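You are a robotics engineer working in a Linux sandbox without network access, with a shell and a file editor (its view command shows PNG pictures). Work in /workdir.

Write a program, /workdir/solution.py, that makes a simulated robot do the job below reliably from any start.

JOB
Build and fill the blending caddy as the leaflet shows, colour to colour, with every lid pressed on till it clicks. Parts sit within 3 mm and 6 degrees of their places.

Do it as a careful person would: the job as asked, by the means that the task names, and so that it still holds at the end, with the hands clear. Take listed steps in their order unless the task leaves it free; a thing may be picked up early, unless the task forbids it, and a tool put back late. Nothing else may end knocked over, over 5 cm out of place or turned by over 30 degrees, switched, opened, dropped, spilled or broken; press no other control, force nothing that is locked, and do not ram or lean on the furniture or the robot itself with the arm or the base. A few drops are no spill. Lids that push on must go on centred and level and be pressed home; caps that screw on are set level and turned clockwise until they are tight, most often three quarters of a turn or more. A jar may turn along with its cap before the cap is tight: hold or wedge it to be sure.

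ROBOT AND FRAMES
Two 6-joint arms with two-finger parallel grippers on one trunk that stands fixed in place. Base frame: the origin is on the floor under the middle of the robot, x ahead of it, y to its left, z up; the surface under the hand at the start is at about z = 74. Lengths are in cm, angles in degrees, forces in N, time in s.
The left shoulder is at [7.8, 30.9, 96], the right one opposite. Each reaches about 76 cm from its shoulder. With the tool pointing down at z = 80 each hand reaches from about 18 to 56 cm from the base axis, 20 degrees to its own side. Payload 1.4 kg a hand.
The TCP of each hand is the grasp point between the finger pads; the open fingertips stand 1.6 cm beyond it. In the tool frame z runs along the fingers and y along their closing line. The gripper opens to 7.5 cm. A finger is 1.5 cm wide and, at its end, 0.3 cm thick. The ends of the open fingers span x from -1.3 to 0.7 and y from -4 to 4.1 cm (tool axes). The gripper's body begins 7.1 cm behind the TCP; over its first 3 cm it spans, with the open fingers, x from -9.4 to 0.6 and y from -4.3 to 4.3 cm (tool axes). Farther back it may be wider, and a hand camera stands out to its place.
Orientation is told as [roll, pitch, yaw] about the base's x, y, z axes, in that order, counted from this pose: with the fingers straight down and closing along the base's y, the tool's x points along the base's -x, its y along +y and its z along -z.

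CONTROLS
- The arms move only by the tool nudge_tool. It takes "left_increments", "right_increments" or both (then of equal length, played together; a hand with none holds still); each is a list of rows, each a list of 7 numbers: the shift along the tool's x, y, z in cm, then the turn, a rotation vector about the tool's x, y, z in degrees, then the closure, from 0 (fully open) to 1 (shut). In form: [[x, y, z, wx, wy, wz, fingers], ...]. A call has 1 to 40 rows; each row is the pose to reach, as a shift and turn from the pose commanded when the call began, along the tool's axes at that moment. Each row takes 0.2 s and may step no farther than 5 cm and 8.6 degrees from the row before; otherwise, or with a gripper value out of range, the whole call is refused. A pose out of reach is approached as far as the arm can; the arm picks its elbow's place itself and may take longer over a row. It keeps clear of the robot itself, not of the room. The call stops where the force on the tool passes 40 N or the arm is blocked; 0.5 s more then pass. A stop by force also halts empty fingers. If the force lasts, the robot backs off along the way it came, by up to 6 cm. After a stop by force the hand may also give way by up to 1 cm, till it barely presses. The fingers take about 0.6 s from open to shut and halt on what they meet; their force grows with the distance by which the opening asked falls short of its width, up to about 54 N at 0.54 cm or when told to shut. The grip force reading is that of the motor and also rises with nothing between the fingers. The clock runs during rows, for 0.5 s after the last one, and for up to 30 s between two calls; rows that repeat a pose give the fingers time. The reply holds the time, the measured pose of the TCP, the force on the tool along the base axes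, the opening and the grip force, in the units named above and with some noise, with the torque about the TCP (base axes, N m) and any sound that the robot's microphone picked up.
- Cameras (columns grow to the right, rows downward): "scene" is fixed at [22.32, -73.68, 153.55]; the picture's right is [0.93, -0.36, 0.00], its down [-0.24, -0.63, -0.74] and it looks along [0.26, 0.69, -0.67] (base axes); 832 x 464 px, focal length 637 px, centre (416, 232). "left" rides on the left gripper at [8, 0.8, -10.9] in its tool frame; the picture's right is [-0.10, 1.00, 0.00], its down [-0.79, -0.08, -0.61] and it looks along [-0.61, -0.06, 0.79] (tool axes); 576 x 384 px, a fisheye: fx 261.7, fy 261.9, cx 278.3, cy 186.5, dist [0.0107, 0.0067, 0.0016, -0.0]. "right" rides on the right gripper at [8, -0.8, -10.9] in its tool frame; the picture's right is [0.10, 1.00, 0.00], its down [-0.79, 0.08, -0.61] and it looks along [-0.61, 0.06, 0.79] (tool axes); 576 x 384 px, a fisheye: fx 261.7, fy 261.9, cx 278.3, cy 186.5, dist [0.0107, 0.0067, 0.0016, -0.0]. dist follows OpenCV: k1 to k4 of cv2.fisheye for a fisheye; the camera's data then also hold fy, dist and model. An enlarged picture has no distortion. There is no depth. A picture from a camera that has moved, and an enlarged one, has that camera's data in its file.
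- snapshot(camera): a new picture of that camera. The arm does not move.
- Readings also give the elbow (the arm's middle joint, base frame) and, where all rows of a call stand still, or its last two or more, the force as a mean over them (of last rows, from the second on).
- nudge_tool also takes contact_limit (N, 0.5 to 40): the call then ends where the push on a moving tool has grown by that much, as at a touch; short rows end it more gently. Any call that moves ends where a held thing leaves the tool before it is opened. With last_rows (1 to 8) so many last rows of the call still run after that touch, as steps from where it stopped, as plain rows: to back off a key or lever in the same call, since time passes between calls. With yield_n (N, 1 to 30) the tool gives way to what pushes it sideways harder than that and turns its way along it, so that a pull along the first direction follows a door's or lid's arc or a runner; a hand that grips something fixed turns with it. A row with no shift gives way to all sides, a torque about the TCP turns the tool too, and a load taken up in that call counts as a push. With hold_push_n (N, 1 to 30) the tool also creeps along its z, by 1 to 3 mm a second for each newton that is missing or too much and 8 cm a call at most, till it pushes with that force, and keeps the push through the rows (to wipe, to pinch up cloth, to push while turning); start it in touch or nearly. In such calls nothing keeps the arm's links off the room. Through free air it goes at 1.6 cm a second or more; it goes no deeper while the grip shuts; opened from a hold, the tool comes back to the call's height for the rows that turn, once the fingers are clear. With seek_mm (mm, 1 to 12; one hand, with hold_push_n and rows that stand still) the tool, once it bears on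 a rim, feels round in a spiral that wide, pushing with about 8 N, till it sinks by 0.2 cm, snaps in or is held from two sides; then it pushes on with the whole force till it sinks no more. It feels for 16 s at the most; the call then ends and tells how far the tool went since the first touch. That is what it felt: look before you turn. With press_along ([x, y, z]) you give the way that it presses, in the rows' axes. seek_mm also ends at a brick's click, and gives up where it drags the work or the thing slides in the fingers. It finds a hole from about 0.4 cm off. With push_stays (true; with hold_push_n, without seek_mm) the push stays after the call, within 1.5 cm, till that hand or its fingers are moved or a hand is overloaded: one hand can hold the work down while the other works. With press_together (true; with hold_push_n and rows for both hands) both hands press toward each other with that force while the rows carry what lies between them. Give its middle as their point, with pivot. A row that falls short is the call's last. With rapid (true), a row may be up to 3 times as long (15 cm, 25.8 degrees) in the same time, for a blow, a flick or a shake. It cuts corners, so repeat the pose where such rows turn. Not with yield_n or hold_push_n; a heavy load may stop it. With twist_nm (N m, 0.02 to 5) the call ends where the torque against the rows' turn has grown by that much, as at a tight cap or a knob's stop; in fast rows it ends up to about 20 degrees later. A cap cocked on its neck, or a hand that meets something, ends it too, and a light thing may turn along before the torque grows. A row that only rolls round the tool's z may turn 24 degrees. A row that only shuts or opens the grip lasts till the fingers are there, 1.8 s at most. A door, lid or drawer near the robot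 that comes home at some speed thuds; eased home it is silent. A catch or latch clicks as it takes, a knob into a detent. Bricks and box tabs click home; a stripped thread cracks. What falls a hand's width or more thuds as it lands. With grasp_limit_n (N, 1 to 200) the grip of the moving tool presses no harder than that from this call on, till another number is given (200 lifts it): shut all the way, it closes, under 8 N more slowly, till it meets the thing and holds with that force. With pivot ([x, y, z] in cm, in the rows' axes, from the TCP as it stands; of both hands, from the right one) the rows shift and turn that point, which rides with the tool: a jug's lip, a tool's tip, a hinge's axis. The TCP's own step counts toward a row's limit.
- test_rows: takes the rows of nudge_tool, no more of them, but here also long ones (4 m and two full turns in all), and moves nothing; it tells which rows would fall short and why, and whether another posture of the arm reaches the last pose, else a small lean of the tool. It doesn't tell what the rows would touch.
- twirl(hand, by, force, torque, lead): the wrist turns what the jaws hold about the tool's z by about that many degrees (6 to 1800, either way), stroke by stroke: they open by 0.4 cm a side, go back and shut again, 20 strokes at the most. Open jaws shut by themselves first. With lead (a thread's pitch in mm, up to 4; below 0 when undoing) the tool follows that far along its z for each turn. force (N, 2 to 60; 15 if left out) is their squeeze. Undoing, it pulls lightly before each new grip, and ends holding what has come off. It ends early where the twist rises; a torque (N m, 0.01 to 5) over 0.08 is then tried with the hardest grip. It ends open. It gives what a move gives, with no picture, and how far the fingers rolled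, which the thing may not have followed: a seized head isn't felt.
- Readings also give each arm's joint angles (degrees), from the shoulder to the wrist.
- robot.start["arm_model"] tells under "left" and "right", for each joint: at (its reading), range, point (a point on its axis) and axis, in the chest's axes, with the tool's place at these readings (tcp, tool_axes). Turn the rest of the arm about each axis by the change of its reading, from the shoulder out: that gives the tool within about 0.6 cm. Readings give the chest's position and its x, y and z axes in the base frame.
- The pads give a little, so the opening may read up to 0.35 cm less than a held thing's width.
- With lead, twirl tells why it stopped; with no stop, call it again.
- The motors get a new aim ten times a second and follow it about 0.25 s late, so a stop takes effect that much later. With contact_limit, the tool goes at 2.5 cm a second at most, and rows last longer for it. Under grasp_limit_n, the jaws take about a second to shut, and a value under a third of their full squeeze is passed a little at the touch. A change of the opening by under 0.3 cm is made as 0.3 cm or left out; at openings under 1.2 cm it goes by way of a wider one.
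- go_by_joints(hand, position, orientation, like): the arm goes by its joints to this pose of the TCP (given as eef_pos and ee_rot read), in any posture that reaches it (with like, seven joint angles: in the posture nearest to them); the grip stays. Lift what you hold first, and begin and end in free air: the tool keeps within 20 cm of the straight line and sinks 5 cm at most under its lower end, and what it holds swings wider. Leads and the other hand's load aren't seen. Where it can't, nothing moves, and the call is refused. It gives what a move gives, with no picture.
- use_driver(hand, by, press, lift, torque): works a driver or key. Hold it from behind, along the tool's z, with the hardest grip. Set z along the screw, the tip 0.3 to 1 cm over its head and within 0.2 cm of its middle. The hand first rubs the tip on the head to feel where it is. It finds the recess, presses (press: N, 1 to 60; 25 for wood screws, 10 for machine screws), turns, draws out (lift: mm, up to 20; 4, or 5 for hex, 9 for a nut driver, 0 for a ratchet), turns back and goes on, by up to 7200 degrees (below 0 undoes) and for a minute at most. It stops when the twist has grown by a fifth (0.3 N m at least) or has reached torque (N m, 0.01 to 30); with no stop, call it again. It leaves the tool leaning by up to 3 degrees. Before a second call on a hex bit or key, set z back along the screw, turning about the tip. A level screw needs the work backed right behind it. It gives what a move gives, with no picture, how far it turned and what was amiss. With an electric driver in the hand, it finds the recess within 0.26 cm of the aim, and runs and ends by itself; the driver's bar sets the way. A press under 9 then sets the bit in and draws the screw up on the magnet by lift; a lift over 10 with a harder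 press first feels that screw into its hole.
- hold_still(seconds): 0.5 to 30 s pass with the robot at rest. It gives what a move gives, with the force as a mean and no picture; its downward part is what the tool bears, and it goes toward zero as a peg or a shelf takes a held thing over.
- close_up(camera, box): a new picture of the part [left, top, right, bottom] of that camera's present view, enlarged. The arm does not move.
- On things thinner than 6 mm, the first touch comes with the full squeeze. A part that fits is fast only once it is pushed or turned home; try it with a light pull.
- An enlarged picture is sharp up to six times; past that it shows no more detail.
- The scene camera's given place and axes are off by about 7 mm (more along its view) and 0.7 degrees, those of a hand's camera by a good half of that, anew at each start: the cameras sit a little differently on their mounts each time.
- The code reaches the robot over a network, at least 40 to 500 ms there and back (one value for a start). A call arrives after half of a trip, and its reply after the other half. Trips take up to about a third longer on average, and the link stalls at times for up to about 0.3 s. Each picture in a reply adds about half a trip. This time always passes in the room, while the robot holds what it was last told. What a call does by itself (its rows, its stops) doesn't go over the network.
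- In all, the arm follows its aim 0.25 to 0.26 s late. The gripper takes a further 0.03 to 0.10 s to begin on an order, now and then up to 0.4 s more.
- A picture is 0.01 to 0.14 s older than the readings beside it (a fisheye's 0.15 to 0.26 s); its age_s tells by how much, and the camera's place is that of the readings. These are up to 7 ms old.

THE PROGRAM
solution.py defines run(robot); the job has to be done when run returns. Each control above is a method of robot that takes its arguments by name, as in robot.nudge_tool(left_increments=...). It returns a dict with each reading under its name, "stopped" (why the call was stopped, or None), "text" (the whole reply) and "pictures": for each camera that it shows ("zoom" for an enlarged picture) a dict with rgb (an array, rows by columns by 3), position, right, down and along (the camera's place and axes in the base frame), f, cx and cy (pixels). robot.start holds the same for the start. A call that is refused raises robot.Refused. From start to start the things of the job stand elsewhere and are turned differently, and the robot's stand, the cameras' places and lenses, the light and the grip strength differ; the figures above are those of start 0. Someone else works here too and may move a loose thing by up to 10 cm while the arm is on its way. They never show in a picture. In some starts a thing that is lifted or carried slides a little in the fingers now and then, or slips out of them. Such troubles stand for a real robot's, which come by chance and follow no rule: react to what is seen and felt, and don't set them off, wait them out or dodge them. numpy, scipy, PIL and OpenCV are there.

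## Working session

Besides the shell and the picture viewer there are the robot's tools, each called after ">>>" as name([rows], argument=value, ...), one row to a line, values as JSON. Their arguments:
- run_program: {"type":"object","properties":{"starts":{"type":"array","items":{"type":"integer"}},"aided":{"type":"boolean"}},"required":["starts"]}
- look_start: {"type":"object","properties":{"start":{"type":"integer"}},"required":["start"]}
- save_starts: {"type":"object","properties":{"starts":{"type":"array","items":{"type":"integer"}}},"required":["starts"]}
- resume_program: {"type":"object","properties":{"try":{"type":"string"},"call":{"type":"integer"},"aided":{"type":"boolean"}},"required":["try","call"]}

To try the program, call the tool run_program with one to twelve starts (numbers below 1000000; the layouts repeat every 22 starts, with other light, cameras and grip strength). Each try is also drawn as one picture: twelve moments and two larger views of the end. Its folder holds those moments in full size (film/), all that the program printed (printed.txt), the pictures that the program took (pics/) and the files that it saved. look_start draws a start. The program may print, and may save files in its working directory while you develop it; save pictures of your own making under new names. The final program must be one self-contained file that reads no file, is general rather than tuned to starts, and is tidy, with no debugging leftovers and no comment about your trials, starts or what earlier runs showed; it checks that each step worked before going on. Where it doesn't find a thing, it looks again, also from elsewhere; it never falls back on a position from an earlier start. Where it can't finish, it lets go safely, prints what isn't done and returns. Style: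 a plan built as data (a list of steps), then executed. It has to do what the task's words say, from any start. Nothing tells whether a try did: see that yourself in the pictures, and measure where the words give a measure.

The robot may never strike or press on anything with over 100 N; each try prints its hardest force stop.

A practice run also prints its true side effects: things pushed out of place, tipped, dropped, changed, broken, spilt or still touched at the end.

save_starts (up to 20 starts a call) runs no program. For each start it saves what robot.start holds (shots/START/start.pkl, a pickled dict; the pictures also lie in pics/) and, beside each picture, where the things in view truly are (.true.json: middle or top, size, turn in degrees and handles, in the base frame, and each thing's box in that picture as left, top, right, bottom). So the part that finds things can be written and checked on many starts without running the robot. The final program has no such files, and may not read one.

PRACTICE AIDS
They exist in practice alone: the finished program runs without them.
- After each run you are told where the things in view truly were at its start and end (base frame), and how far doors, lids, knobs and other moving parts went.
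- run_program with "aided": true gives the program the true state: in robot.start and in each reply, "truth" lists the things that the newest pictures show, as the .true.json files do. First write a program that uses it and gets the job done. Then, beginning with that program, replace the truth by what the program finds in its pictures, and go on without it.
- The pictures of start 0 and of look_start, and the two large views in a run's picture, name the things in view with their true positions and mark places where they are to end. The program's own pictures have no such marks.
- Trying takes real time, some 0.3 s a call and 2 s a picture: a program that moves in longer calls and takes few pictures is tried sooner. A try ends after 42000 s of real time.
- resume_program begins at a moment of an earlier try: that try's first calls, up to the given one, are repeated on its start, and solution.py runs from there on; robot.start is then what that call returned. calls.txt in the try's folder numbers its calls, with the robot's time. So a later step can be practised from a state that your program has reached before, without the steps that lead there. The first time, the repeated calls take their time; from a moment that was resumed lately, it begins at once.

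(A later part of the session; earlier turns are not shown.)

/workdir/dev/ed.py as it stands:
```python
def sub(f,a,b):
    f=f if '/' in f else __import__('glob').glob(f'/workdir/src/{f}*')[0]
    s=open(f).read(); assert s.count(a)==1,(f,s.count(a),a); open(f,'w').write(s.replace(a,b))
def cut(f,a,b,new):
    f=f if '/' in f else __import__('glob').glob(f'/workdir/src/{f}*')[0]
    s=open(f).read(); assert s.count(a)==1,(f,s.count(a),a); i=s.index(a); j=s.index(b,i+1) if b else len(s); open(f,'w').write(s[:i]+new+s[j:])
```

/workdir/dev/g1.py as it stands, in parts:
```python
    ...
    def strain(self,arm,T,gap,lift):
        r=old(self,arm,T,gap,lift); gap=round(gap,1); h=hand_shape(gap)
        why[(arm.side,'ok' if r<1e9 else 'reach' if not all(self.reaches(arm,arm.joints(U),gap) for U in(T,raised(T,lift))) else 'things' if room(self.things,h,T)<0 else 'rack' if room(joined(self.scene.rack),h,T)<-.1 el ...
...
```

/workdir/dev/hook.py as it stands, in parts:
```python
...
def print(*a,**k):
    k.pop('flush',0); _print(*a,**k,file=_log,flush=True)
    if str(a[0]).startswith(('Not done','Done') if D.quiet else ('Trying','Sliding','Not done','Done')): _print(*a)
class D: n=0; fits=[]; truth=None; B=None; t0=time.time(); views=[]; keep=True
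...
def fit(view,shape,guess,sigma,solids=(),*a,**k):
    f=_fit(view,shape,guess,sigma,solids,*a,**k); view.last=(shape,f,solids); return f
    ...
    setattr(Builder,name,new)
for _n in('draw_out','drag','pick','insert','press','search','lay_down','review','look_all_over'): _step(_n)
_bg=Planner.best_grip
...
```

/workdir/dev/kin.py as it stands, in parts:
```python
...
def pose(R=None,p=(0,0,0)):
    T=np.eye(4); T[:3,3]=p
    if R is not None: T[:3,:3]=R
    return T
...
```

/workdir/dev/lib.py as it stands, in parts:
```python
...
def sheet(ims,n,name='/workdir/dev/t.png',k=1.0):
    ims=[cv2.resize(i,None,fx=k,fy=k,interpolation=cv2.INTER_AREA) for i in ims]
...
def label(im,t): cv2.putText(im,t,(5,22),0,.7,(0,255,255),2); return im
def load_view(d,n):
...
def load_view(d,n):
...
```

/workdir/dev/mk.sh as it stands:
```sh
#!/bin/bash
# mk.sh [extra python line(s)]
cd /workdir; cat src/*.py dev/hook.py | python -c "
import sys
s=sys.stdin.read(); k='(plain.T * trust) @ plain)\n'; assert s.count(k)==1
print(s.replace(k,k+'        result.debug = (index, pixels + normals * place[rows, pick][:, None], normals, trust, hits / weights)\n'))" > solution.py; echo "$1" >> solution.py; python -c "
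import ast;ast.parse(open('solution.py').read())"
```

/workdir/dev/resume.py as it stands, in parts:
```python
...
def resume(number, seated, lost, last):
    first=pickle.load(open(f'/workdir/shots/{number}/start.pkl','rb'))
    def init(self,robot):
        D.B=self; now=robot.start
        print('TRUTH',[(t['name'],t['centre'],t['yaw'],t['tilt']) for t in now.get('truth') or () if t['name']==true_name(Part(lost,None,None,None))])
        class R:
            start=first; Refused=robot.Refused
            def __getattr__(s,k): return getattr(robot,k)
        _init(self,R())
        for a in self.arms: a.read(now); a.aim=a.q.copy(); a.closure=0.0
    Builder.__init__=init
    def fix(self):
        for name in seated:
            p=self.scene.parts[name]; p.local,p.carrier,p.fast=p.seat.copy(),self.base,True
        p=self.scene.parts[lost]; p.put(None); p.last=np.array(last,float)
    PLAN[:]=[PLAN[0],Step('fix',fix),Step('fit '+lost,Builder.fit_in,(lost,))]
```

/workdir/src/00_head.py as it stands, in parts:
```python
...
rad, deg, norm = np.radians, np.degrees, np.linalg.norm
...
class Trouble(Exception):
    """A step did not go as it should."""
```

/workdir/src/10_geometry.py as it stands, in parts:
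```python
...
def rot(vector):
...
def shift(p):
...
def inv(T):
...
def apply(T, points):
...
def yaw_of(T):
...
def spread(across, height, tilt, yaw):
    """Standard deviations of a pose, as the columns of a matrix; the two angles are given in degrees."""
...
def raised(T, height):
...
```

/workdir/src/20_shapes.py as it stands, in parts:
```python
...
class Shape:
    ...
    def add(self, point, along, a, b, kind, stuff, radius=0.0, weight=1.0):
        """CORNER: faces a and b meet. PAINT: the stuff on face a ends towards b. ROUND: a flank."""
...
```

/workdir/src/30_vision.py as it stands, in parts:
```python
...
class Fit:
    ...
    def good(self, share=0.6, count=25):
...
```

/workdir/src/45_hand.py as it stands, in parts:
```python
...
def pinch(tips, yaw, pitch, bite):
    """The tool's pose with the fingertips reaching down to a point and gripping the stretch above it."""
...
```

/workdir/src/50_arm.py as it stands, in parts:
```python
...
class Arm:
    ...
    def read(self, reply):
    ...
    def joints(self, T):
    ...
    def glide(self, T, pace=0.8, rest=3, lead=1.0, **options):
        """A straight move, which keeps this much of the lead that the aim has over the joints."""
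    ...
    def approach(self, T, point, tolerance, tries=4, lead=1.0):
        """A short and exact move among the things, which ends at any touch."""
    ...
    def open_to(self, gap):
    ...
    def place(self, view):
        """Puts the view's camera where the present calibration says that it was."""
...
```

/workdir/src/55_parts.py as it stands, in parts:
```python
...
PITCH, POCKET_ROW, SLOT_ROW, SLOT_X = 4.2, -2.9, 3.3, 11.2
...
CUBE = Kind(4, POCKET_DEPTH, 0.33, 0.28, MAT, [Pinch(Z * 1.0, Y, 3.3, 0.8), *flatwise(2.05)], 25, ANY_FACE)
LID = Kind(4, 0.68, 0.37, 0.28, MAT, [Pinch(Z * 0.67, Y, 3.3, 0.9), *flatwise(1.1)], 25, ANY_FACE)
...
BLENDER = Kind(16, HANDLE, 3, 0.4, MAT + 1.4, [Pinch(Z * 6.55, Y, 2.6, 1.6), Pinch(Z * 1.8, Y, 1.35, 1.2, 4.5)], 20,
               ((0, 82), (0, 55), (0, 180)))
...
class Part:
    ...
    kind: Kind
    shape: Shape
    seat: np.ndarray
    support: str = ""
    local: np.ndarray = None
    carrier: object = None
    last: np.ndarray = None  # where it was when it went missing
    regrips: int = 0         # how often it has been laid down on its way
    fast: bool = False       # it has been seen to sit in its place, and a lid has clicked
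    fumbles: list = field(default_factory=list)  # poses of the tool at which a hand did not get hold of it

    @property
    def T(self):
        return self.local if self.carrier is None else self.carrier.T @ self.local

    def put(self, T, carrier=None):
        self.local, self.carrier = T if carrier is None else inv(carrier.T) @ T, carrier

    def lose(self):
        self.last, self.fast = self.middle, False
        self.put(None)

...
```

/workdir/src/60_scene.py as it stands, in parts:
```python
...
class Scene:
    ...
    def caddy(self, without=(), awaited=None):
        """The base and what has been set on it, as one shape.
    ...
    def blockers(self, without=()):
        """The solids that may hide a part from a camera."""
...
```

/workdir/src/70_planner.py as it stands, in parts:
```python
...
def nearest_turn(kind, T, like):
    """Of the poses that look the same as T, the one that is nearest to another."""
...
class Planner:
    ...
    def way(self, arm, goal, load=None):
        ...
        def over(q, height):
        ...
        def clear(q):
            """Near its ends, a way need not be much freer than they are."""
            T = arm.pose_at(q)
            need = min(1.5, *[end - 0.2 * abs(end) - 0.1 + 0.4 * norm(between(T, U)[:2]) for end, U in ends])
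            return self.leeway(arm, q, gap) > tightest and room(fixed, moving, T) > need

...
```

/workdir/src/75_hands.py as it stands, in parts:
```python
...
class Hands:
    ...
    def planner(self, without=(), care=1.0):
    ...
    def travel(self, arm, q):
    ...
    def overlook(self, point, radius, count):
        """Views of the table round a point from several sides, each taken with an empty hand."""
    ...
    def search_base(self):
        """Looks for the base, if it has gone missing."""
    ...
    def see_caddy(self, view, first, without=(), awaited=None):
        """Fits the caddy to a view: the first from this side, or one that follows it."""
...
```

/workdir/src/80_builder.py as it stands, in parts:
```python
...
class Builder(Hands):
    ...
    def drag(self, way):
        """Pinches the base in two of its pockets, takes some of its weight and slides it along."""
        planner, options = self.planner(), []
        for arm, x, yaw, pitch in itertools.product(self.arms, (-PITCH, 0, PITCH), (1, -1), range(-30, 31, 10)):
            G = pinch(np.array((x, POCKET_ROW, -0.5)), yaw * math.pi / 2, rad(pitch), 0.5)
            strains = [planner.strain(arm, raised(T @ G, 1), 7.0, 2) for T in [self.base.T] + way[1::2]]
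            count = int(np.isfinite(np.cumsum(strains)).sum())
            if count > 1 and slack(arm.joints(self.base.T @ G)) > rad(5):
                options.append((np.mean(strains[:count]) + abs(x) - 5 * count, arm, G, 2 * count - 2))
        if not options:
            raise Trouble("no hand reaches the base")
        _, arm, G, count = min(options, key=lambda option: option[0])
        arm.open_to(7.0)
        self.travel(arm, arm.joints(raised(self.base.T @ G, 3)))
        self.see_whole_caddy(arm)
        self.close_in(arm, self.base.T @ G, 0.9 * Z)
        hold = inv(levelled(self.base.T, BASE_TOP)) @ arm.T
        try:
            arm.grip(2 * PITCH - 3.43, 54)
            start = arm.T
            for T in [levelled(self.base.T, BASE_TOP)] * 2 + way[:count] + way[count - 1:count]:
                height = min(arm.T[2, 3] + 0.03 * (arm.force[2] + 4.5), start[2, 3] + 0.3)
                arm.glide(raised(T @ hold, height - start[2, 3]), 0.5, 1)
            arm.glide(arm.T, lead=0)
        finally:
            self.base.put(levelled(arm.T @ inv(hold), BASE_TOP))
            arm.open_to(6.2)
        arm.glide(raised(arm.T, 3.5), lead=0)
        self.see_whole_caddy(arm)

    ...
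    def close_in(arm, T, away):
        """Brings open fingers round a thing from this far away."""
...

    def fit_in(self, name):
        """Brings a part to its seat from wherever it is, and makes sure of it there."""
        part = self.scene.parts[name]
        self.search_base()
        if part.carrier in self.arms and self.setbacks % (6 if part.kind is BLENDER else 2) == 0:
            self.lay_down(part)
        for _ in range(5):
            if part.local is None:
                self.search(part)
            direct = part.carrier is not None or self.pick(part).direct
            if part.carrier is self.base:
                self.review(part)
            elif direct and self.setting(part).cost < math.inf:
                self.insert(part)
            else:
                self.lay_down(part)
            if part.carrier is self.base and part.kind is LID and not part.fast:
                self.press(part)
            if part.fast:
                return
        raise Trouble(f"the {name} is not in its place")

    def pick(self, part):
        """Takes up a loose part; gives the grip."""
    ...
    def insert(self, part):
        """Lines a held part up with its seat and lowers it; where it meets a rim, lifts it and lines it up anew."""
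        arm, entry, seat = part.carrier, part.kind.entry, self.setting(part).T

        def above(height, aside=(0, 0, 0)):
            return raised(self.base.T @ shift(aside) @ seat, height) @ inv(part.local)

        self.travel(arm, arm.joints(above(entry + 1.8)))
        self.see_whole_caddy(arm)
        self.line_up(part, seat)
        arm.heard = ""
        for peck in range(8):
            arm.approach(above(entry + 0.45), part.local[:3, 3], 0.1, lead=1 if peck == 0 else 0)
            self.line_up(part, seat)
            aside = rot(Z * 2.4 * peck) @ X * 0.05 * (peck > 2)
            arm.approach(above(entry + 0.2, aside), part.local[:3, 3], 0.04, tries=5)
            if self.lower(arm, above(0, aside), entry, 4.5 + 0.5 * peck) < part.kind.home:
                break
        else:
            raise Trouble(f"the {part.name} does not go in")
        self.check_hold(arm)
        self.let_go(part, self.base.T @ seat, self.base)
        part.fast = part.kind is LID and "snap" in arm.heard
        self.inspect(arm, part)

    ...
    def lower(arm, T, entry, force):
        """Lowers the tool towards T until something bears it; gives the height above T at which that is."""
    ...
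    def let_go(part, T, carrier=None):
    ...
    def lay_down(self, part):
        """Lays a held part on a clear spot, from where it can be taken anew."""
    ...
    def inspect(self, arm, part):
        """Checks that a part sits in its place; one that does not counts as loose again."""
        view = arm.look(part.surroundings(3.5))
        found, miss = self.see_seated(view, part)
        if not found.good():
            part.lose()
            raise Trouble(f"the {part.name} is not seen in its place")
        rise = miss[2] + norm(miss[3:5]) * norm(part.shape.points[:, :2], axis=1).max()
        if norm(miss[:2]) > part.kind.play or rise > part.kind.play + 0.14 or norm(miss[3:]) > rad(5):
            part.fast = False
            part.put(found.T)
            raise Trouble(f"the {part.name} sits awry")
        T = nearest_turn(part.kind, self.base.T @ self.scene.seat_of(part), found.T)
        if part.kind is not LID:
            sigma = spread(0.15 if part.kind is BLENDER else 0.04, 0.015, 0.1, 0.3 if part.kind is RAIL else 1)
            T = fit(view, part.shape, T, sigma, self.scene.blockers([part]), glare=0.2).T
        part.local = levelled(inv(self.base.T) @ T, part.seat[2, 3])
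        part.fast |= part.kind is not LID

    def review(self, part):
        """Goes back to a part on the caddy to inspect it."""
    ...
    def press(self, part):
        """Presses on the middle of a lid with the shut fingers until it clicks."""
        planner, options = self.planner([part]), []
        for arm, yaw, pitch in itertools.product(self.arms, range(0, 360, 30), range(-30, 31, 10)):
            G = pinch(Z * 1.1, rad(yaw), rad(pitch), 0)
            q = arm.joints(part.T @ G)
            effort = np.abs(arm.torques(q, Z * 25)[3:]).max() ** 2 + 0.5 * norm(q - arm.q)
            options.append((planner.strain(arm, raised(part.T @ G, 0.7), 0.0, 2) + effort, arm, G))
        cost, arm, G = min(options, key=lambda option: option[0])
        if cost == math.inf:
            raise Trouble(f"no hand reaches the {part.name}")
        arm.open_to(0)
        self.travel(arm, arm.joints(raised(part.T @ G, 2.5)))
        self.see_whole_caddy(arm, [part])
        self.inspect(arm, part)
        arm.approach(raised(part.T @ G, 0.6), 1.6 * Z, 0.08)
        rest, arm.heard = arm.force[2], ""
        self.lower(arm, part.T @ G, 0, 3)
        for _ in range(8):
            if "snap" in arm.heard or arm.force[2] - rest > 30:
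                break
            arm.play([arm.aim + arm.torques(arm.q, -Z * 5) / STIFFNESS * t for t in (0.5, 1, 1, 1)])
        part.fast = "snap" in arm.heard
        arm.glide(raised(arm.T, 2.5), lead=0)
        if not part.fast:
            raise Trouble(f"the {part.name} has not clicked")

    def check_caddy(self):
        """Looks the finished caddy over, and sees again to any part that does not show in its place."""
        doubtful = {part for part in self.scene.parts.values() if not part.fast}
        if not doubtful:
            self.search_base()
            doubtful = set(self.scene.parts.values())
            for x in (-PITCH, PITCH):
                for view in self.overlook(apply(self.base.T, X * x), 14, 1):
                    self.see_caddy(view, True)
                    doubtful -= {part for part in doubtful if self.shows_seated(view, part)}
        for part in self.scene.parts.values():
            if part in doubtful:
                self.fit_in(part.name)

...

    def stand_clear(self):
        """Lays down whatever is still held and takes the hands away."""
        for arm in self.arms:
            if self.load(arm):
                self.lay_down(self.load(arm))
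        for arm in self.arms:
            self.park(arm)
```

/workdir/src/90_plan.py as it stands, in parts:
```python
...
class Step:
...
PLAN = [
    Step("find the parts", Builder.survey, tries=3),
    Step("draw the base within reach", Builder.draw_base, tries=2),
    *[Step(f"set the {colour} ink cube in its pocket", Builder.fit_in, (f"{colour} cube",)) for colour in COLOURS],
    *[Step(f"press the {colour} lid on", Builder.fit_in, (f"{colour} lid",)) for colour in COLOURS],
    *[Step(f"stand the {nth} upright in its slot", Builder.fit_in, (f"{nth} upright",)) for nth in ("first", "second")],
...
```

```bash
cd /workdir/dev; cat > e2.py <<'E'
from ed import *
sub('80','''        self.close_in(arm, self.base.T @ G, 0.9 * Z)
        hold =''','''        self.close_in(arm, raised(self.base.T @ G, 0.1), 0.9 * Z)
        self.lower(arm, self.base.T @ G, 0, 2.5)
        hold =''')
sub('70','need = min(1.5, *[','need = min(2, *[')
cut('80','    def fit_in(self, name):','        for _ in range(5):\n            if part.local is None:','''    def add(self, name):
        """Adds a part to the caddy. Where it will not go in, it is laid down and what has been built is looked over."""
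        self.search_base()
        for part in filter(None, map(self.load, self.arms)):
            if self.setbacks % (6 if part.kind is BLENDER else 2) == 0:
                self.lay_down(part)
                self.look_over()
        self.scene.parts[name].due = True
        self.complete()

    def complete(self):
        for part in self.scene.parts.values():
            if part.due and not part.fast:
                self.fit_in(part)

    def fit_in(self, part):
        """Brings a part to its seat from wherever it is, and makes sure of it there."""
''')
sub('80','raise Trouble(f"the {name} is not in its place")','raise Trouble(f"the {part.name} is not in its place")')
cut('80','    def check_caddy(self):','    def stand_clear(self):','''    def look_over(self):
        """Looks at the caddy from two sides, and inspects each part that does not show in its place."""
        doubtful = [part for part in self.scene.parts.values() if part.fast]
        for x in (-PITCH, PITCH) if doubtful else ():
            for view in self.overlook(apply(self.base.T, X * x), 14, 1):
                self.see_caddy(view, True)
                doubtful = [part for part in doubtful if not self.shows_seated(view, part)]
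        for part in doubtful:
            try:
                self.review(part)
            except Trouble as trouble:
                print(f"Looking the caddy over: {trouble}.")

    def shows_seated(self, view, part):
        """Whether what is to be seen of a part lies where it should. A cube is not seen under its lid."""
        lidded = any(lid.kind is LID and lid.fast and lid.support == part.name for lid in self.scene.parts.values())
        sigma, solids = spread(0.08, 0.08, 1, 1), self.scene.blockers([part])
        return lidded or fit(view, part.shape, part.T, sigma, solids).good(0.6, 10)

    def check_caddy(self):
        self.search_base()
        self.complete()
        self.look_over()
        self.complete()

''')
sub('55','''    fast: bool = False ''','''    due: bool = False        # the plan has come to it
    fast: bool = False ''')
import re
f='/workdir/src/90_plan.py'; s=open(f).read().replace('Builder.fit_in','Builder.add'); open(f,'w').write(s)
E
python e2.py; sed -i "s/'Trying','Sliding',/'Trying','Sliding','Looking',/; s/'review','look_all_over'/'review','look_over','look_all_over'/" hook.py; sed -i 's/Builder.fit_in/Builder.add/' resume.py; python lint.py; grep -n "def add" -A36 ../src/80_builder.py
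```

```text
undefined set()
unused set()
long [] 2122
58:    def add(self, name):
59-        """Adds a part to the caddy. Where it will not go in, it is laid down and what has been built is looked over."""
60-        self.search_base()
61-        for part in filter(None, map(self.load, self.arms)):
62-            if self.setbacks % (6 if part.kind is BLENDER else 2) == 0:
63-                self.lay_down(part)
64-                self.look_over()
65-        self.scene.parts[name].due = True
66-        self.complete()
67-
68-    def complete(self):
69-        for part in self.scene.parts.values():
70-            if part.due and not part.fast:
71-                self.fit_in(part)
72-
73-    def fit_in(self, part):
74-        """Brings a part to its seat from wherever it is, and makes sure of it there."""
75-        for _ in range(5):
76-            if part.local is None:
77-                self.search(part)
78-            direct = part.carrier is not None or self.pick(part).direct
79-            if part.carrier is self.base:
80-                self.review(part)
81-            elif direct and self.setting(part).cost < math.inf:
82-                self.insert(part)
83-            else:
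84-                self.lay_down(part)
85-            if part.carrier is self.base and part.kind is LID and not part.fast:
86-                self.press(part)
87-            if part.fast:
88-                return
89-        raise Trouble(f"the {part.name} is not in its place")
90-
91-    def pick(self, part):
92-        """Takes up a loose part; gives the grip."""
93-        for change in (1.5, 1.5, 2, 2.5):
94-            grip, before = self.planner([part]).best_grip(self.arms, part), part.T
```

```bash
cd /workdir/dev; cat > e3.py <<'E'
from ed import *
cut('80','    def look_over(self):','    def check_caddy(self):','''    def look_over(self):
        """Looks at the caddy from two sides; a part that does not show in its place is to be seen to again."""
        parts = self.scene.parts.values()
        covered = [part.support for part in parts if part.clicked]
        doubtful = [part for part in parts if part.fast and part.name not in covered]
        for x in (-PITCH, PITCH) if doubtful else ():
            for view in self.overlook(apply(self.base.T, X * x), 14, 1):
                self.see_caddy(view, True)
                doubtful = [part for part in doubtful if not self.shows_seated(view, part)]
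        for part in doubtful:
            part.fast = False

    def shows_seated(self, view, part):
        """Whether what is to be seen of a part lies where it should."""
        return fit(view, part.shape, part.T, spread(0.08, 0.08, 1, 1), self.scene.blockers([part])).good(0.6, 10)

''')
sub('55','''    fast: bool = False       # it has been seen to sit in its place, and a lid has clicked
''','''    clicked: bool = False    # a lid has been heard to snap on
    fast: bool = False       # it has been seen to sit in its place, and a lid has clicked
''')
sub('80','''        part.fast = part.kind is LID and "snap" in arm.heard
''','''        part.clicked |= part.kind is LID and "snap" in arm.heard
''')
sub('80','''            part.fast = False
            part.put(found.T)
''','''            part.put(found.T)
''')
sub('80','        part.fast |= part.kind is not LID\n','        part.fast = part.kind is not LID or part.clicked\n')
sub('80','''        part.fast = "snap" in arm.heard
''','''        part.fast = part.clicked = "snap" in arm.heard
''')
sub('55','''        self.last, self.fast = self.middle, False
''','''        self.last = self.middle
''')
E
python e3.py; python lint.py; grep -n "\.fast" ../src/*.py; cd ..; dev/mk.sh "D.quiet=False"
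```

```text
undefined set()
unused set()
long [] 2119
../src/80_builder.py:70:            if part.due and not part.fast:
../src/80_builder.py:85:            if part.carrier is self.base and part.kind is LID and not part.fast:
../src/80_builder.py:87:            if part.fast:
../src/80_builder.py:231:        part.fast = part.kind is not LID or part.clicked
../src/80_builder.py:263:        part.fast = part.clicked = "snap" in arm.heard
../src/80_builder.py:265:        if not part.fast:
../src/80_builder.py:272:        doubtful = [part for part in parts if part.fast and part.name not in covered]
../src/80_builder.py:278:            part.fast = False
```

>>> run_program(starts=[82,45,69], aided=true)

```text
start 82: the program ran to its end; ended at 1518 s after 841 calls; force stops 0; side effects: none; picture: runs/042_start82/film.png
truly, at the start (base frame, cm): caddy base middle [50.9, 5.5, 75.0], turned 38.0 degrees; pink ink cube middle [59.3, 32.4, 75.9], turned -48.0 degrees; pink mini blender middle [56.9, -31.5, 80.0], turned -106.0 degrees; orange ink cube middle [36.2, 40.1, 75.7], turned 133.0 degrees; orange mini blender middle [60.6, -18.2, 80.0], turned -106.0 degrees; yellow ink cube middle [57.5, 38.8, 75.9], turned -82.0 degrees; yellow mini blender middle [55.7, -35.9, 80.0], turned -106.0 degrees; teal ink cube middle [50.1, 32.2, 75.9], turned -4.0 degrees; teal mini blender middle [59.4, -22.6, 80.0], turned -106.0 degrees; purple ink cube middle [42.2, 36.6, 75.9], turned -174.0 degrees; purple mini blender middle [58.1, -27.1, 80.0], turned -106.0 degrees; wooden upright middle [51.1, -18.9, 79.3], turned -106.0 degrees; wooden upright middle [47.9, -30.4, 79.3], turned -106.0 degrees; tool rail middle [41.5, -22.4, 76.2], turned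 -106.0 degrees; pink lid middle [58.7, 26.8, 75.4], turned -89.0 degrees; orange lid middle [50.7, 26.1, 75.4], turned -81.0 degrees
truly, at the end (base frame, cm): caddy base middle [38.0, 0.8, 75.0], turned 58.0 degrees; pink ink cube middle [36.0, -7.9, 76.4], turned -32.0 degrees; pink mini blender middle [30.8, -4.4, 81.8], turned -34.0 degrees; orange ink cube middle [38.2, -4.4, 76.4], turned 148.0 degrees; orange mini blender middle [33.2, -1.0, 81.8], turned -78.0 degrees; yellow ink cube middle [40.5, -0.9, 76.4], turned -122.0 degrees; yellow mini blender middle [35.3, 2.7, 81.8], turned -55.0 degrees; teal ink cube middle [42.7, 2.7, 76.4], turned -32.0 degrees; teal mini blender middle [37.6, 6.0, 81.8], turned -86.0 degrees; purple ink cube middle [45.0, 6.2, 76.4], turned 148.0 degrees; purple mini blender middle [39.8, 9.8, 81.8], turned -41.0 degrees; wooden upright middle [29.2, -7.0, 79.1], turned -122.0 degrees; wooden upright middle [41.2, 12.0, 79.1], turned -122.0 degrees; tool rail middle [35.3, 2.5, 82.8], turned -122.0 degrees; pink lid middle [36.0, -7.9, 77.4], turned -122.0 degrees; orange lid middle [38.2, -4.4, 77.4], turned -122.0 degrees
Done: the caddy is built and filled.

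start 45: the program ran to its end; ended at 1803 s after 936 calls; force stops 0; side effects: none; picture: runs/042_start45/film.png
truly, at the start (base frame, cm): caddy base middle [50.0, 13.2, 75.0], turned -160.0 degrees; pink ink cube middle [46.7, 37.0, 75.9], turned 12.0 degrees; pink mini blender middle [57.5, -19.5, 80.0], turned -99.0 degrees; orange ink cube middle [50.0, 43.6, 75.9], turned -133.0 degrees; orange mini blender middle [59.7, -5.9, 80.0], turned -99.0 degrees; yellow ink cube middle [60.9, 42.1, 75.9], turned -110.0 degrees; yellow mini blender middle [56.7, -24.1, 80.0], turned -99.0 degrees; teal ink cube middle [41.8, 30.7, 75.9], turned -14.0 degrees; teal mini blender middle [59.0, -10.4, 80.0], turned -99.0 degrees; purple ink cube middle [39.7, 39.6, 75.9], turned -75.0 degrees; purple mini blender middle [58.2, -15.0, 80.0], turned -99.0 degrees; wooden upright middle [50.3, -7.6, 79.3], turned -99.0 degrees; wooden upright middle [48.4, -19.4, 79.3], turned -99.0 degrees; tool rail middle [41.2, -12.1, 76.2], turned -99.0 degrees; pink lid middle [56.7, 31.0, 75.4], turned -97.0 degrees; orange lid middle [58.7, 47.8, 75.4], turned 96.0 degrees
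truly, at the end (base frame, cm): caddy base middle [38.6, 9.7, 75.0], turned -179.0 degrees; pink ink cube middle [46.9, 12.8, 76.4], turned 1.0 degrees; pink mini blender middle [47.2, 6.8, 81.8], turned -45.0 degrees; orange ink cube middle [42.8, 12.7, 76.4], turned -179.0 degrees; orange mini blender middle [43.0, 6.7, 81.8], turned -92.0 degrees; yellow ink cube middle [38.7, 12.6, 76.4], turned -89.0 degrees; yellow mini blender middle [38.9, 6.5, 81.8], turned -69.0 degrees; teal ink cube middle [34.3, 12.5, 76.4], turned 1.0 degrees; teal mini blender middle [34.6, 6.5, 81.8], turned -75.0 degrees; purple ink cube middle [30.2, 12.5, 76.4], turned -89.0 degrees; purple mini blender middle [30.4, 6.4, 81.8], turned -61.0 degrees; wooden upright middle [27.5, 6.3, 79.1], turned 1.0 degrees; wooden upright middle [49.9, 6.7, 79.1], turned -179.0 degrees; tool rail middle [38.7, 6.5, 82.8], turned -179.0 degrees; pink lid middle [46.9, 12.8, 77.4], turned -89.0 degrees; orange lid middle [42.8, 12.7, 77.4], turned 91.0 degrees
Trying to press the teal lid on: the teal lid is not where it was.
Done: the caddy is built and filled.

start 69: the program ran to its end; ended at 1598 s after 796 calls; force stops 0; side effects: none; picture: runs/042_start69/film.png
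truly, at the start (base frame, cm): caddy base middle [50.3, 6.2, 75.0], turned 158.0 degrees; pink ink cube middle [43.2, 32.1, 75.9], turned -63.0 degrees; pink mini blender middle [55.0, -29.9, 80.0], turned -103.0 degrees; orange ink cube middle [41.0, 40.7, 75.9], turned -110.0 degrees; orange mini blender middle [58.1, -16.5, 80.0], turned -103.0 degrees; yellow ink cube middle [51.4, 47.1, 75.9], turned -3.0 degrees; yellow mini blender middle [53.9, -34.4, 80.0], turned -103.0 degrees; teal ink cube middle [50.6, 29.3, 75.9], turned 155.0 degrees; teal mini blender middle [57.0, -21.0, 80.0], turned -103.0 degrees; purple ink cube middle [54.8, 39.1, 75.9], turned -21.0 degrees; purple mini blender middle [56.0, -25.4, 80.0], turned -103.0 degrees; wooden upright middle [48.6, -17.6, 79.3], turned -103.0 degrees; wooden upright middle [45.9, -29.3, 79.3], turned -103.0 degrees; tool rail middle [39.1, -21.6, 76.2], turned -103.0 degrees; pink lid middle [35.8, 31.7, 75.4], turned 151.0 degrees; orange lid middle [50.3, 23.5, 75.4], turned 79.0 degrees
truly, at the end (base frame, cm): caddy base middle [40.1, 6.4, 75.0], turned 139.0 degrees; pink ink cube middle [48.4, 3.0, 76.4], turned -131.0 degrees; pink mini blender middle [44.2, -1.5, 81.8], turned -81.0 degrees; orange ink cube middle [45.2, 5.7, 76.4], turned -131.0 degrees; orange mini blender middle [41.2, 1.3, 81.8], turned -71.0 degrees; yellow ink cube middle [42.0, 8.5, 76.4], turned -41.0 degrees; yellow mini blender middle [38.1, 4.0, 81.8], turned -57.0 degrees; teal mini blender middle [35.0, 6.7, 81.8], turned -66.0 degrees; purple ink cube middle [35.7, 14.0, 76.4], turned -41.0 degrees; purple mini blender middle [31.6, 9.6, 81.8], turned -36.0 degrees; wooden upright middle [29.5, 11.3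, 79.1], turned -41.0 degrees; wooden upright middle [46.4, -3.4, 79.1], turned -41.0 degrees; tool rail middle [38.0, 4.0, 82.8], turned 139.0 degrees; pink lid middle [48.4, 3.0, 77.4], turned 49.0 degrees; orange lid middle [45.2, 5.7, 77.4], turned 50.0 degrees; yellow lid middle [42.0, 8.5, 77.4], turned -41.0 degrees
Sliding the base: the arm does not follow its aim.
Sliding the base: the base is not where it was.
Done: the caddy is built and filled.
```

```bash
cd /workdir/runs; sed -n 1,14p 042_start69/log.txt | cut -c1-200; echo; sed -n 1,6p 042_start45/log.txt | cut -c1-200;  sed -n 1,5p 042_start82/log.txt | cut -c1-200; grep -n -B6 -A8 "Trying" 042_start45/log.txt | cut -c1-200; cd ../dev; python t2.py 042_start69 | head -5; cat pecks.py; awk '$2>44 && $2<100' ../runs/042_start69/calls.txt | tr '\n' ';'
```

```text
drag  t=49 real=70 cpu=28
    v13 caddy 0.96/415 [11.9 -7.9 3.6|-0.4 -0.4 -0.0]
Sliding the base: the arm does not follow its aim.
drag  t=105 real=101 cpu=31
    v15 caddy 0.48/192 [0.0 0.0 0.0|0.0 0.0 0.0]
Sliding the base: the base is not where it was.
drag  t=142 real=124 cpu=34
    v17 caddy 0.91/367 [-1.1 2.4 1.1|1.2 -0.2 0.1]
   lower -0.25 of 0.00 [-1.4 0.1 -2.5|-0.0 0.2 0.2] F [ 0.8 -0.2  7.6]
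    v18 caddy 0.93/376 [1.5 0.1 3.8|1.2 -0.1 1.1]
pick pink cube t=206 real=174 cpu=36
   grip set 1.2 cpu 1.4 left pitch 18 width 3.3 open 4.7 cost 0.8 at [45.69 30.26 75.  ] tilt 3
    v19 loose 0.99/207 [2.0 -1.1 -1.8|0.0 -1.2 -0.6]
    v20 held 0.95/171 [-0.5 -0.1 -0.3|0.5 -1.8 0.2]

drag  t=49 real=69 cpu=27
    v14 caddy 0.98/446 [0.7 0.5 2.2|-0.4 0.5 -0.0]
   lower -0.34 of 0.00 [1.6 -0.5 -3.4|-0.1 -0.4 -0.2] F [ 2.9 -1.3  5.4]
    v15 caddy 0.98/456 [1.4 3.7 4.1|-0.5 0.7 0.3]
pick pink cube t=127 real=125 cpu=28
   grip set 0.7 cpu 1.7 left pitch 3 width 3.3 open 4.7 cost 0.8 at [45.66 36.72 74.66] tilt 3
drag  t=46 real=72 cpu=28
    v14 caddy 0.96/411 [3.9 -1.9 1.0|-0.2 0.1 -0.2]
   lower -0.25 of 0.00 [-0.1 -0.1 -2.5|-0.1 -0.1 -0.0] F [ 3.7 -0.8  5.5]
    v15 caddy 0.96/407 [1.6 0.9 1.8|-0.1 0.2 -0.7]
pick pink cube t=123 real=126 cpu=29
157-   lower -0.30 of 0.00 [-1.8 1.4 -3.0|0.4 0.7 -0.0] F [-1.6  0.6  7.3]
158-   heard ['heard: snap'] F [-0.1 -0.2 20.2]
159-pick teal lid t=720 real=694 cpu=60
160-   grip set 13.0 cpu 1.4 right pitch 50 width 3.3 open 4.7 cost 5.8 at [ 68.98 -18.95  74.05] tilt 0
161-    v74 recognise teal lid 0.00/0 at [0.   0.   0.55] tilt 0 cpu 0.1 
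162-    v74 loose 0.00/0 [0.0 0.0 0.0|0.0 0.0 0.0]
163:Trying to press the teal lid on: the teal lid is not where it was.
164-search teal lid t=743 real=709 cpu=63
165-    v75 recognise teal lid 0.00/0 at [0.   0.   0.55] tilt 0 cpu 0.7 
166-    v76 recognise teal lid 0.00/0 at [0.   0.   0.55] tilt 0 cpu 0.6 
167-    v77 recognise teal lid 0.00/0 at [0.   0.   0.55] tilt 0 cpu 0.6 
168-look_all_over  t=757 real=721 cpu=66
169-    v88 recognise teal lid 0.63/65 at [32.11 12.48 80.38] tilt 104 cpu 4.4 
170-    v89 recognise teal lid 0.62/63 at [32.27 13.28 78.72] tilt 163 cpu 4.0 
171-    v90 recognise teal lid 0.67/68 at [33.44 13.   79.75] tilt 109 cpu 4.2 
v001 caddy [50.3  6.2 75. ] yaw 158 tilt 0
v014 caddy [50.   5.9 75. ] yaw 159 tilt 0
v018 caddy [40.1  6.4 75. ] yaw 139 tilt 0
v023 pink [-8.4  -2.53  1.6 ] yaw 0 tilt 0
v024 pink [-8.49 -2.88  0.4 ] yaw 0 tilt 0
import sys,glob,re,collections
S=collections.defaultdict(lambda:collections.Counter())
for r in sys.argv[1:]:
  for f in glob.glob(f'/workdir/runs/{r}_*/log.txt'):
    kind=None
    for l in open(f):
        if l.startswith('insert'): kind=l.split(' t=')[0].split()[-1]; k=0
        elif re.match(r'^[a-zA-Z]',l): kind=None
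        elif kind and l.startswith('   lower'):
            h,e=float(l.split()[1]),float(l.split()[3]); S[kind][(min(k,4),h<.55*e)]+=1; k+=1
for kind,c in S.items(): print(kind,' '.join(f'{c[k,True]}/{c[k,True]+c[k,False]}' for k in range(5)))
24 45.0 s nudge_tool;25 45.1 s close_up;26 49.0 s nudge_tool;27 78.3 s nudge_tool;28 86.0 s nudge_tool;29 86.2 s close_up;30 88.6 s nudge_tool;31 89.9 s nudge_tool;32 91.2 s nudge_tool;33 92.5 s nudge_tool;34 94.0 s nudge_tool;35 96.1 s nudge_tool;36 97.6 s nudge_tool;
```

```bash
cd /workdir/dev; sed -n 171,182p ../runs/042_start45/log.txt | cut -c1-200; cat > t1.py <<'E'
from lib import *
ims=[label(cv2.imread(f'/workdir/runs/042_start69/v{n:03d}.jpg'),str(n)) for n in (13,15,17)]
sheet(ims,3,k=0.85)
for n in (13,15,17):
    v=load_view('042_start69',n); print(n,v.rec['side'],deg(v.q).round(0),v.rec['tool'][:3,3],v.rec['state']['base'][:3,3],deg(yaw_of(v.rec['state']['base'])),deg(v.rec['state']['arms'][v.rec['side']][0]))
E
python t1.py; python pecks.py 042; python pecks.py 036
```

```text
    v90 recognise teal lid 0.67/68 at [33.44 13.   79.75] tilt 109 cpu 4.2 
    v91 recognise teal lid 0.99/188 at [57.96 53.26 75.14] tilt 19 cpu 0.3 
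pick teal lid t=846 real=796 cpu=88
   grip set 4.5 cpu 0.5 left pitch 32 width 3.3 open 3.9 cost 4.1 at [57.95 53.08 74.61] tilt 19
    v92 loose 0.98/187 [-0.0 1.7 0.7|-0.1 -0.3 0.1]
    v93 held 1.00/159 [1.2 0.5 -0.3|-1.0 -0.4 0.8]
insert teal lid t=870 real=814 cpu=88
    v94 caddy 0.82/316 [-0.7 0.0 -1.1|-0.1 0.2 0.1]
    v95 held 0.97/156 [0.2 -0.1 0.2|-0.0 -0.1 -0.0]
    v95 caddy 0.85/466 [0.3 -0.0 0.1|-0.2 0.1 -0.0]
   line [2.4 0.3 24.1|-0.7 -0.1 -0.4] 
    v96 held 0.94/150 [0.2 -0.1 -0.5|0.1 0.2 0.2]
13 left [-19.  72.  32.  82.   0. -85.] [52.435  6.625 79.962] [51.414  3.952 76.   ] 154.3180322197476 [-2.687  0.258 -0.888 -5.401  0.047 -0.831]
15 right [ 38.  69.  38.  44. -13. -30.] [53.982  3.939 79.909] [53.223  2.121 76.   ] 155.73167624194016 [-4.597  0.568  0.589  2.412 -2.045  1.792]
17 right [ 40.  65.  45.  40. -12. -28.] [52.139  5.408 80.39 ] [51.238  3.464 76.   ] 155.86987780700528 [-4.597  0.568  0.589  2.412 -2.045  1.792]
cube 11/15 2/4 0/2 2/2 0/0
lid 15/15 0/0 0/0 0/0 0/0
upright 5/6 1/1 0/0 0/0 0/0
rail 2/3 1/2 1/1 0/0 0/0
blender 15/15 0/0 0/0 0/0 0/0
cube 17/20 2/3 1/1 0/0 0/0
lid 19/23 0/4 2/4 0/2 0/8
upright 5/8 3/3 0/0 0/0 0/0
rail 4/4 1/1 1/1 1/1 1/2
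blender 19/20 1/1 0/0 0/0 0/0
```

View /workdir/dev/t.png

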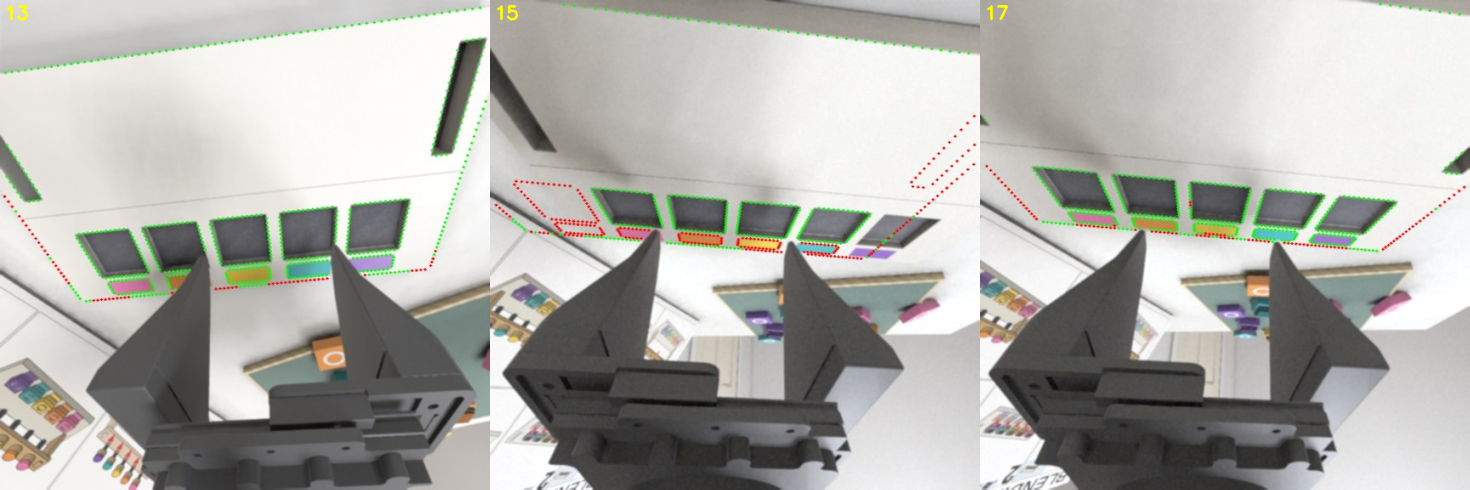

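```bash
cd /workdir; cp -r src bak/src_042; cat > dev/knock.py <<'E'
def _knock(self, names):
    "brush the given cubes with shut fingers, so that they end askew"
    arm=self.arms[0]; arm.open_to(0)
    for name in names:
        p=self.scene.parts[name]; best=None
        P=self.planner([p])
        for yaw,pitch in itertools.product(range(0,360,30),range(-20,21,10)):
            T=pinch(apply(p.T,(0.9,-2.6,1.55)),rad(yaw),rad(pitch),0); c=P.strain(arm,T,0.0,3)
            if best is None or c<best[0]: best=(c,T)
        T=best[1]; self.travel(arm,arm.joints(raised(T,3))); arm.approach(T,Z,0.1)
        y=self.base.T[:3,1]
        arm.glide(shift(2.6*y+0.5*Z)@T,0.8); arm.glide(raised(arm.T,3),lead=0)
    print('Trying KNOCK',[(t['name'],t['centre'],t['tilt']) for t in self.robot.snapshot(camera='scene').get('truth') or () if 'cube' in t['name']])
PLAN.insert(7,Step('knock',_knock,(('pink cube','yellow cube','purple cube'),),1))
del PLAN[13:-1]
E
dev/mk.sh "$(cat dev/knock.py)"
```

```text
(no output)
```

>>> run_program(starts=[82,1,3], aided=true)

```text
start 82: the program ran to its end; ended at 916 s after 519 calls; force stops 0; side effects: none; picture: runs/043_start82/film.png
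truly, at the start (base frame, cm): caddy base middle [50.9, 5.5, 75.0], turned 38.0 degrees; pink ink cube middle [59.3, 32.4, 75.9], turned -48.0 degrees; pink mini blender middle [56.9, -31.5, 80.0], turned -106.0 degrees; orange ink cube middle [36.2, 40.1, 75.7], turned 133.0 degrees; orange mini blender middle [60.6, -18.2, 80.0], turned -106.0 degrees; yellow ink cube middle [57.5, 38.8, 75.9], turned -82.0 degrees; yellow mini blender middle [55.7, -35.9, 80.0], turned -106.0 degrees; teal ink cube middle [50.1, 32.2, 75.9], turned -4.0 degrees; teal mini blender middle [59.4, -22.6, 80.0], turned -106.0 degrees; purple ink cube middle [42.2, 36.6, 75.9], turned -174.0 degrees; purple mini blender middle [58.1, -27.1, 80.0], turned -106.0 degrees; wooden upright middle [51.1, -18.9, 79.3], turned -106.0 degrees; wooden upright middle [47.9, -30.4, 79.3], turned -106.0 degrees; tool rail middle [41.5, -22.4, 76.2], turned -106.0 degrees; pink lid middle [58.7, 26.8, 75.4], turned -89.0 degrees; orange lid middle [50.7, 26.1, 75.4], turned -81.0 degrees
truly, at the end (base frame, cm): caddy base middle [38.1, 1.5, 75.0], turned 57.0 degrees; pink ink cube middle [35.8, -7.2, 76.4], turned -123.0 degrees; pink mini blender middle [56.9, -31.5, 80.0], turned -106.0 degrees; orange ink cube middle [38.2, -3.7, 76.4], turned 147.0 degrees; orange mini blender middle [60.6, -18.2, 80.0], turned -106.0 degrees; yellow ink cube middle [40.5, -0.2, 76.4], turned -123.0 degrees; yellow mini blender middle [55.7, -35.9, 80.0], turned -106.0 degrees; teal ink cube middle [42.7, 3.3, 76.4], turned -33.0 degrees; teal mini blender middle [59.4, -22.6, 80.0], turned -106.0 degrees; purple ink cube middle [45.1, 6.8, 76.4], turned 146.0 degrees; purple mini blender middle [58.1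, -27.1, 80.0], turned -106.0 degrees; wooden upright middle [51.1, -18.9, 79.3], turned -106.0 degrees; wooden upright middle [47.9, -30.4, 79.3], turned -106.0 degrees; tool rail middle [41.5, -22.4, 76.2], turned -106.0 degrees; pink lid middle [35.8, -7.2, 77.4], turned -124.0 degrees; orange lid middle [38.2, -3.7, 77.4], turned -123.0 degrees
Trying KNOCK [('pink ink cube', [35.9, -7.2, 76.4], 0), ('orange ink cube', [38.1, -3.6, 76.4], 0), ('yellow ink cube', [40.4, -0.1, 76.4], 0), ('teal ink cube', [42.8, 3.3, 76.4], 0), ('purple ink cube', [45.1, 6.9, 76.7], 11)]
Done: the caddy is built and filled.

start 1: the program ran to its end; ended at 943 s after 529 calls; force stops 0; side effects: none; picture: runs/043_start1/film.png
truly, at the start (base frame, cm): caddy base middle [50.0, 13.2, 75.0], turned -160.0 degrees; pink ink cube middle [46.7, 37.0, 75.9], turned 12.0 degrees; pink mini blender middle [57.5, -19.5, 80.0], turned -99.0 degrees; orange ink cube middle [50.0, 43.6, 75.9], turned -133.0 degrees; orange mini blender middle [59.7, -5.9, 80.0], turned -99.0 degrees; yellow ink cube middle [60.9, 42.1, 75.9], turned -110.0 degrees; yellow mini blender middle [56.7, -24.1, 80.0], turned -99.0 degrees; teal ink cube middle [41.8, 30.7, 75.9], turned -14.0 degrees; teal mini blender middle [59.0, -10.4, 80.0], turned -99.0 degrees; purple ink cube middle [39.7, 39.6, 75.9], turned -75.0 degrees; purple mini blender middle [58.2, -15.0, 80.0], turned -99.0 degrees; wooden upright middle [50.3, -7.6, 79.3], turned -99.0 degrees; wooden upright middle [48.4, -19.4, 79.3], turned -99.0 degrees; tool rail middle [41.2, -12.1, 76.2], turned -99.0 degrees; pink lid middle [56.7, 31.0, 75.4], turned -97.0 degrees; orange lid middle [58.7, 47.8, 75.4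], turned 96.0 degrees
truly, at the end (base frame, cm): caddy base middle [39.0, 9.2, 75.0], turned -175.0 degrees; pink ink cube middle [47.2, 12.7, 76.4], turned 5.0 degrees; pink mini blender middle [57.5, -19.5, 80.0], turned -99.0 degrees; orange ink cube middle [43.0, 12.4, 76.4], turned -175.0 degrees; orange mini blender middle [59.7, -5.9, 80.0], turned -99.0 degrees; yellow ink cube middle [38.8, 12.0, 76.4], turned -85.0 degrees; yellow mini blender middle [56.7, -24.1, 80.0], turned -99.0 degrees; teal ink cube middle [34.6, 11.7, 76.4], turned 5.0 degrees; teal mini blender middle [59.0, -10.4, 80.0], turned -99.0 degrees; purple ink cube middle [30.4, 11.4, 76.4], turned -85.0 degrees; purple mini blender middle [58.2, -15.0, 80.0], turned -99.0 degrees; wooden upright middle [50.3, -7.6, 79.3], turned -99.0 degrees; wooden upright middle [48.4, -19.4, 79.3], turned -99.0 degrees; tool rail middle [41.2, -12.1, 76.2], turned -99.0 degrees; pink lid middle [47.2, 12.7, 77.4], turned -85.0 degrees; orange lid middle [43.0, 12.4, 77.4], turned 95.0 degrees
Trying KNOCK [('pink ink cube', [47.2, 12.7, 76.4], 0), ('orange ink cube', [43.0, 12.5, 76.4], 0), ('yellow ink cube', [38.7, 12.0, 76.4], 0), ('teal ink cube', [34.6, 11.7, 76.4], 0), ('purple ink cube', [30.4, 11.3, 76.4], 0)]
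Trying to press the teal lid on: the fingers stopped at 1.0 cm instead of 3.3.
Done: the caddy is built and filled.

start 3: the program ran to its end; ended at 879 s after 526 calls; force stops 0; side effects: none; picture: runs/043_start3/film.png
truly, at the start (base frame, cm): caddy base middle [50.3, 6.2, 75.0], turned 158.0 degrees; pink ink cube middle [43.2, 32.1, 75.9], turned -63.0 degrees; pink mini blender middle [55.0, -29.9, 80.0], turned -103.0 degrees; orange ink cube middle [41.0, 40.7, 75.9], turned -110.0 degrees; orange mini blender middle [58.1, -16.5, 80.0], turned -103.0 degrees; yellow ink cube middle [51.4, 47.1, 75.9], turned -3.0 degrees; yellow mini blender middle [53.9, -34.4, 80.0], turned -103.0 degrees; teal ink cube middle [50.6, 29.3, 75.9], turned 155.0 degrees; teal mini blender middle [57.0, -21.0, 80.0], turned -103.0 degrees; purple ink cube middle [54.8, 39.1, 75.9], turned -21.0 degrees; purple mini blender middle [56.0, -25.5, 80.0], turned -103.0 degrees; wooden upright middle [48.6, -17.6, 79.3], turned -103.0 degrees; wooden upright middle [45.9, -29.3, 79.3], turned -103.0 degrees; tool rail middle [39.1, -21.6, 76.2], turned -103.0 degrees; pink lid middle [35.8, 31.7, 75.4], turned 151.0 degrees; orange lid middle [50.3, 23.5, 75.4], turned 79.0 degrees
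truly, at the end (base frame, cm): caddy base middle [40.4, 5.9, 75.0], turned 140.0 degrees; pink ink cube middle [48.7, 2.7, 76.4], turned -130.0 degrees; pink mini blender middle [55.0, -29.9, 80.0], turned -103.0 degrees; orange ink cube middle [45.5, 5.4, 76.4], turned -130.0 degrees; orange mini blender middle [58.1, -16.5, 80.0], turned -103.0 degrees; yellow ink cube middle [42.3, 8.1, 76.4], turned -40.0 degrees; yellow mini blender middle [53.9, -34.4, 80.0], turned -103.0 degrees; teal ink cube middle [39.1, 10.8, 76.4], turned 140.0 degrees; teal mini blender middle [57.0, -21.0, 80.0], turned -103.0 degrees; purple ink cube middle [35.8, 13.5, 76.4], turned -40.0 degrees; purple mini blender middle [56.0, -25.5, 80.0], turned -103.0 degrees; wooden upright middle [48.6, -17.6, 79.3], turned -103.0 degrees; wooden upright middle [45.9, -29.3, 79.3], turned -103.0 degrees; tool rail middle [39.1, -21.6, 76.2], turned -103.0 degrees; pink lid middle [48.7, 2.7, 77.4], turned 50.0 degrees; orange lid middle [45.5, 5.4, 77.4], turned 50.0 degrees
Trying KNOCK [('pink ink cube', [48.7, 2.7, 76.4], 0), ('orange ink cube', [45.5, 5.4, 76.4], 0), ('yellow ink cube', [42.3, 8.1, 76.4], 0), ('teal ink cube', [39.1, 10.8, 76.4], 0), ('purple ink cube', [35.8, 13.5, 76.4], 0)]
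Done: the caddy is built and filled.
```

```bash
cd /workdir; grep -n -B6 -A10 "fingers stopped" runs/043_start1/log.txt | cut -c1-180; cat > dev/knock.py <<'E'
def _knock(self, names):
    for name,(dx,dy,a) in names:
        p=self.scene.parts[name]; keep=p.local.copy(); p.put(p.T); p.fast=False
        self.pick(p); arm=p.carrier
        T=raised(self.base.T@shift((dx,dy,0))@keep@pose(rot(Z*rad(a))),0.7); T=nearest_turn(CUBE,T,p.T)
        arm.glide(raised(T,0.8)@inv(p.local)); arm.glide(T@inv(p.local)); self.let_go(p,T)
        p.local,p.carrier,p.fast=keep,self.base,True
    print('Trying KNOCK',[(t['name'],t['centre'],t['tilt']) for t in self.robot.snapshot(camera='scene').get('truth') or () if 'cube' in t['name']])
PLAN.insert(7,Step('knock',_knock,((('orange cube',(0,0.4,22)),('purple cube',(0.3,3.0,10))),),1))
del PLAN[13:-1]
E
dev/mk.sh "$(cat dev/knock.py)"
```

```text
145-   v69 seated 0.99/173 [-0.1 -0.4 1.1|0.2 -0.3 -0.1] 
146-   lower -0.18 of 0.00 [-0.4 0.7 -1.8|0.1 0.0 0.1] F [-1.   0.3  4.8]
147-   heard ['heard: snap'] F [-0.9  0.6 18.7]
148-pick teal lid t=676 real=600 cpu=59
149-   grip set 3.1 cpu 0.6 left pitch 31 width 3.3 open 3.9 cost 4.4 at [57.91 52.97 74.54] tilt 19
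150-    v70 loose 0.99/182 [1.0 1.1 2.2|0.6 -0.5 0.2]
151:Trying to press the teal lid on: the fingers stopped at 1.0 cm instead of 3.3.
152-pick teal lid t=704 real=621 cpu=60
153-   grip set 2.5 cpu 0.5 left pitch 31 width 3.3 open 3.9 cost 21.6 at [58.01 53.07 74.76] tilt 19
154-    v71 recognise teal lid 1.00/102 at [57.89 55.36 74.41] tilt 179 cpu 1.9 
155-    v71 loose 1.00/102 [-1.3 22.9 2.0|-155.3 -46.7 6.5]
156-   grip REGRIP set inf cpu 0.7 left pitch -136 width 3.3 open 3.9 cost 8.4 at [57.88 55.36 74.96] tilt 179
157-    v72 loose 1.00/102 [1.0 -1.4 -1.4|-0.0 1.2 -0.3]
158-    v73 held 0.97/68 [0.2 0.2 -1.2|0.2 -0.5 -0.1]
159-lay_down teal lid t=731 real=640 cpu=64
160-    v74 held 1.00/66 [-0.5 -0.6 -0.5|0.0 0.5 0.0]
161-   lower 0.60 of 0.00 [0.1 -0.1 6.0|-0.6 0.8 0.2] F [-0.7 -0.4  5.5]
```

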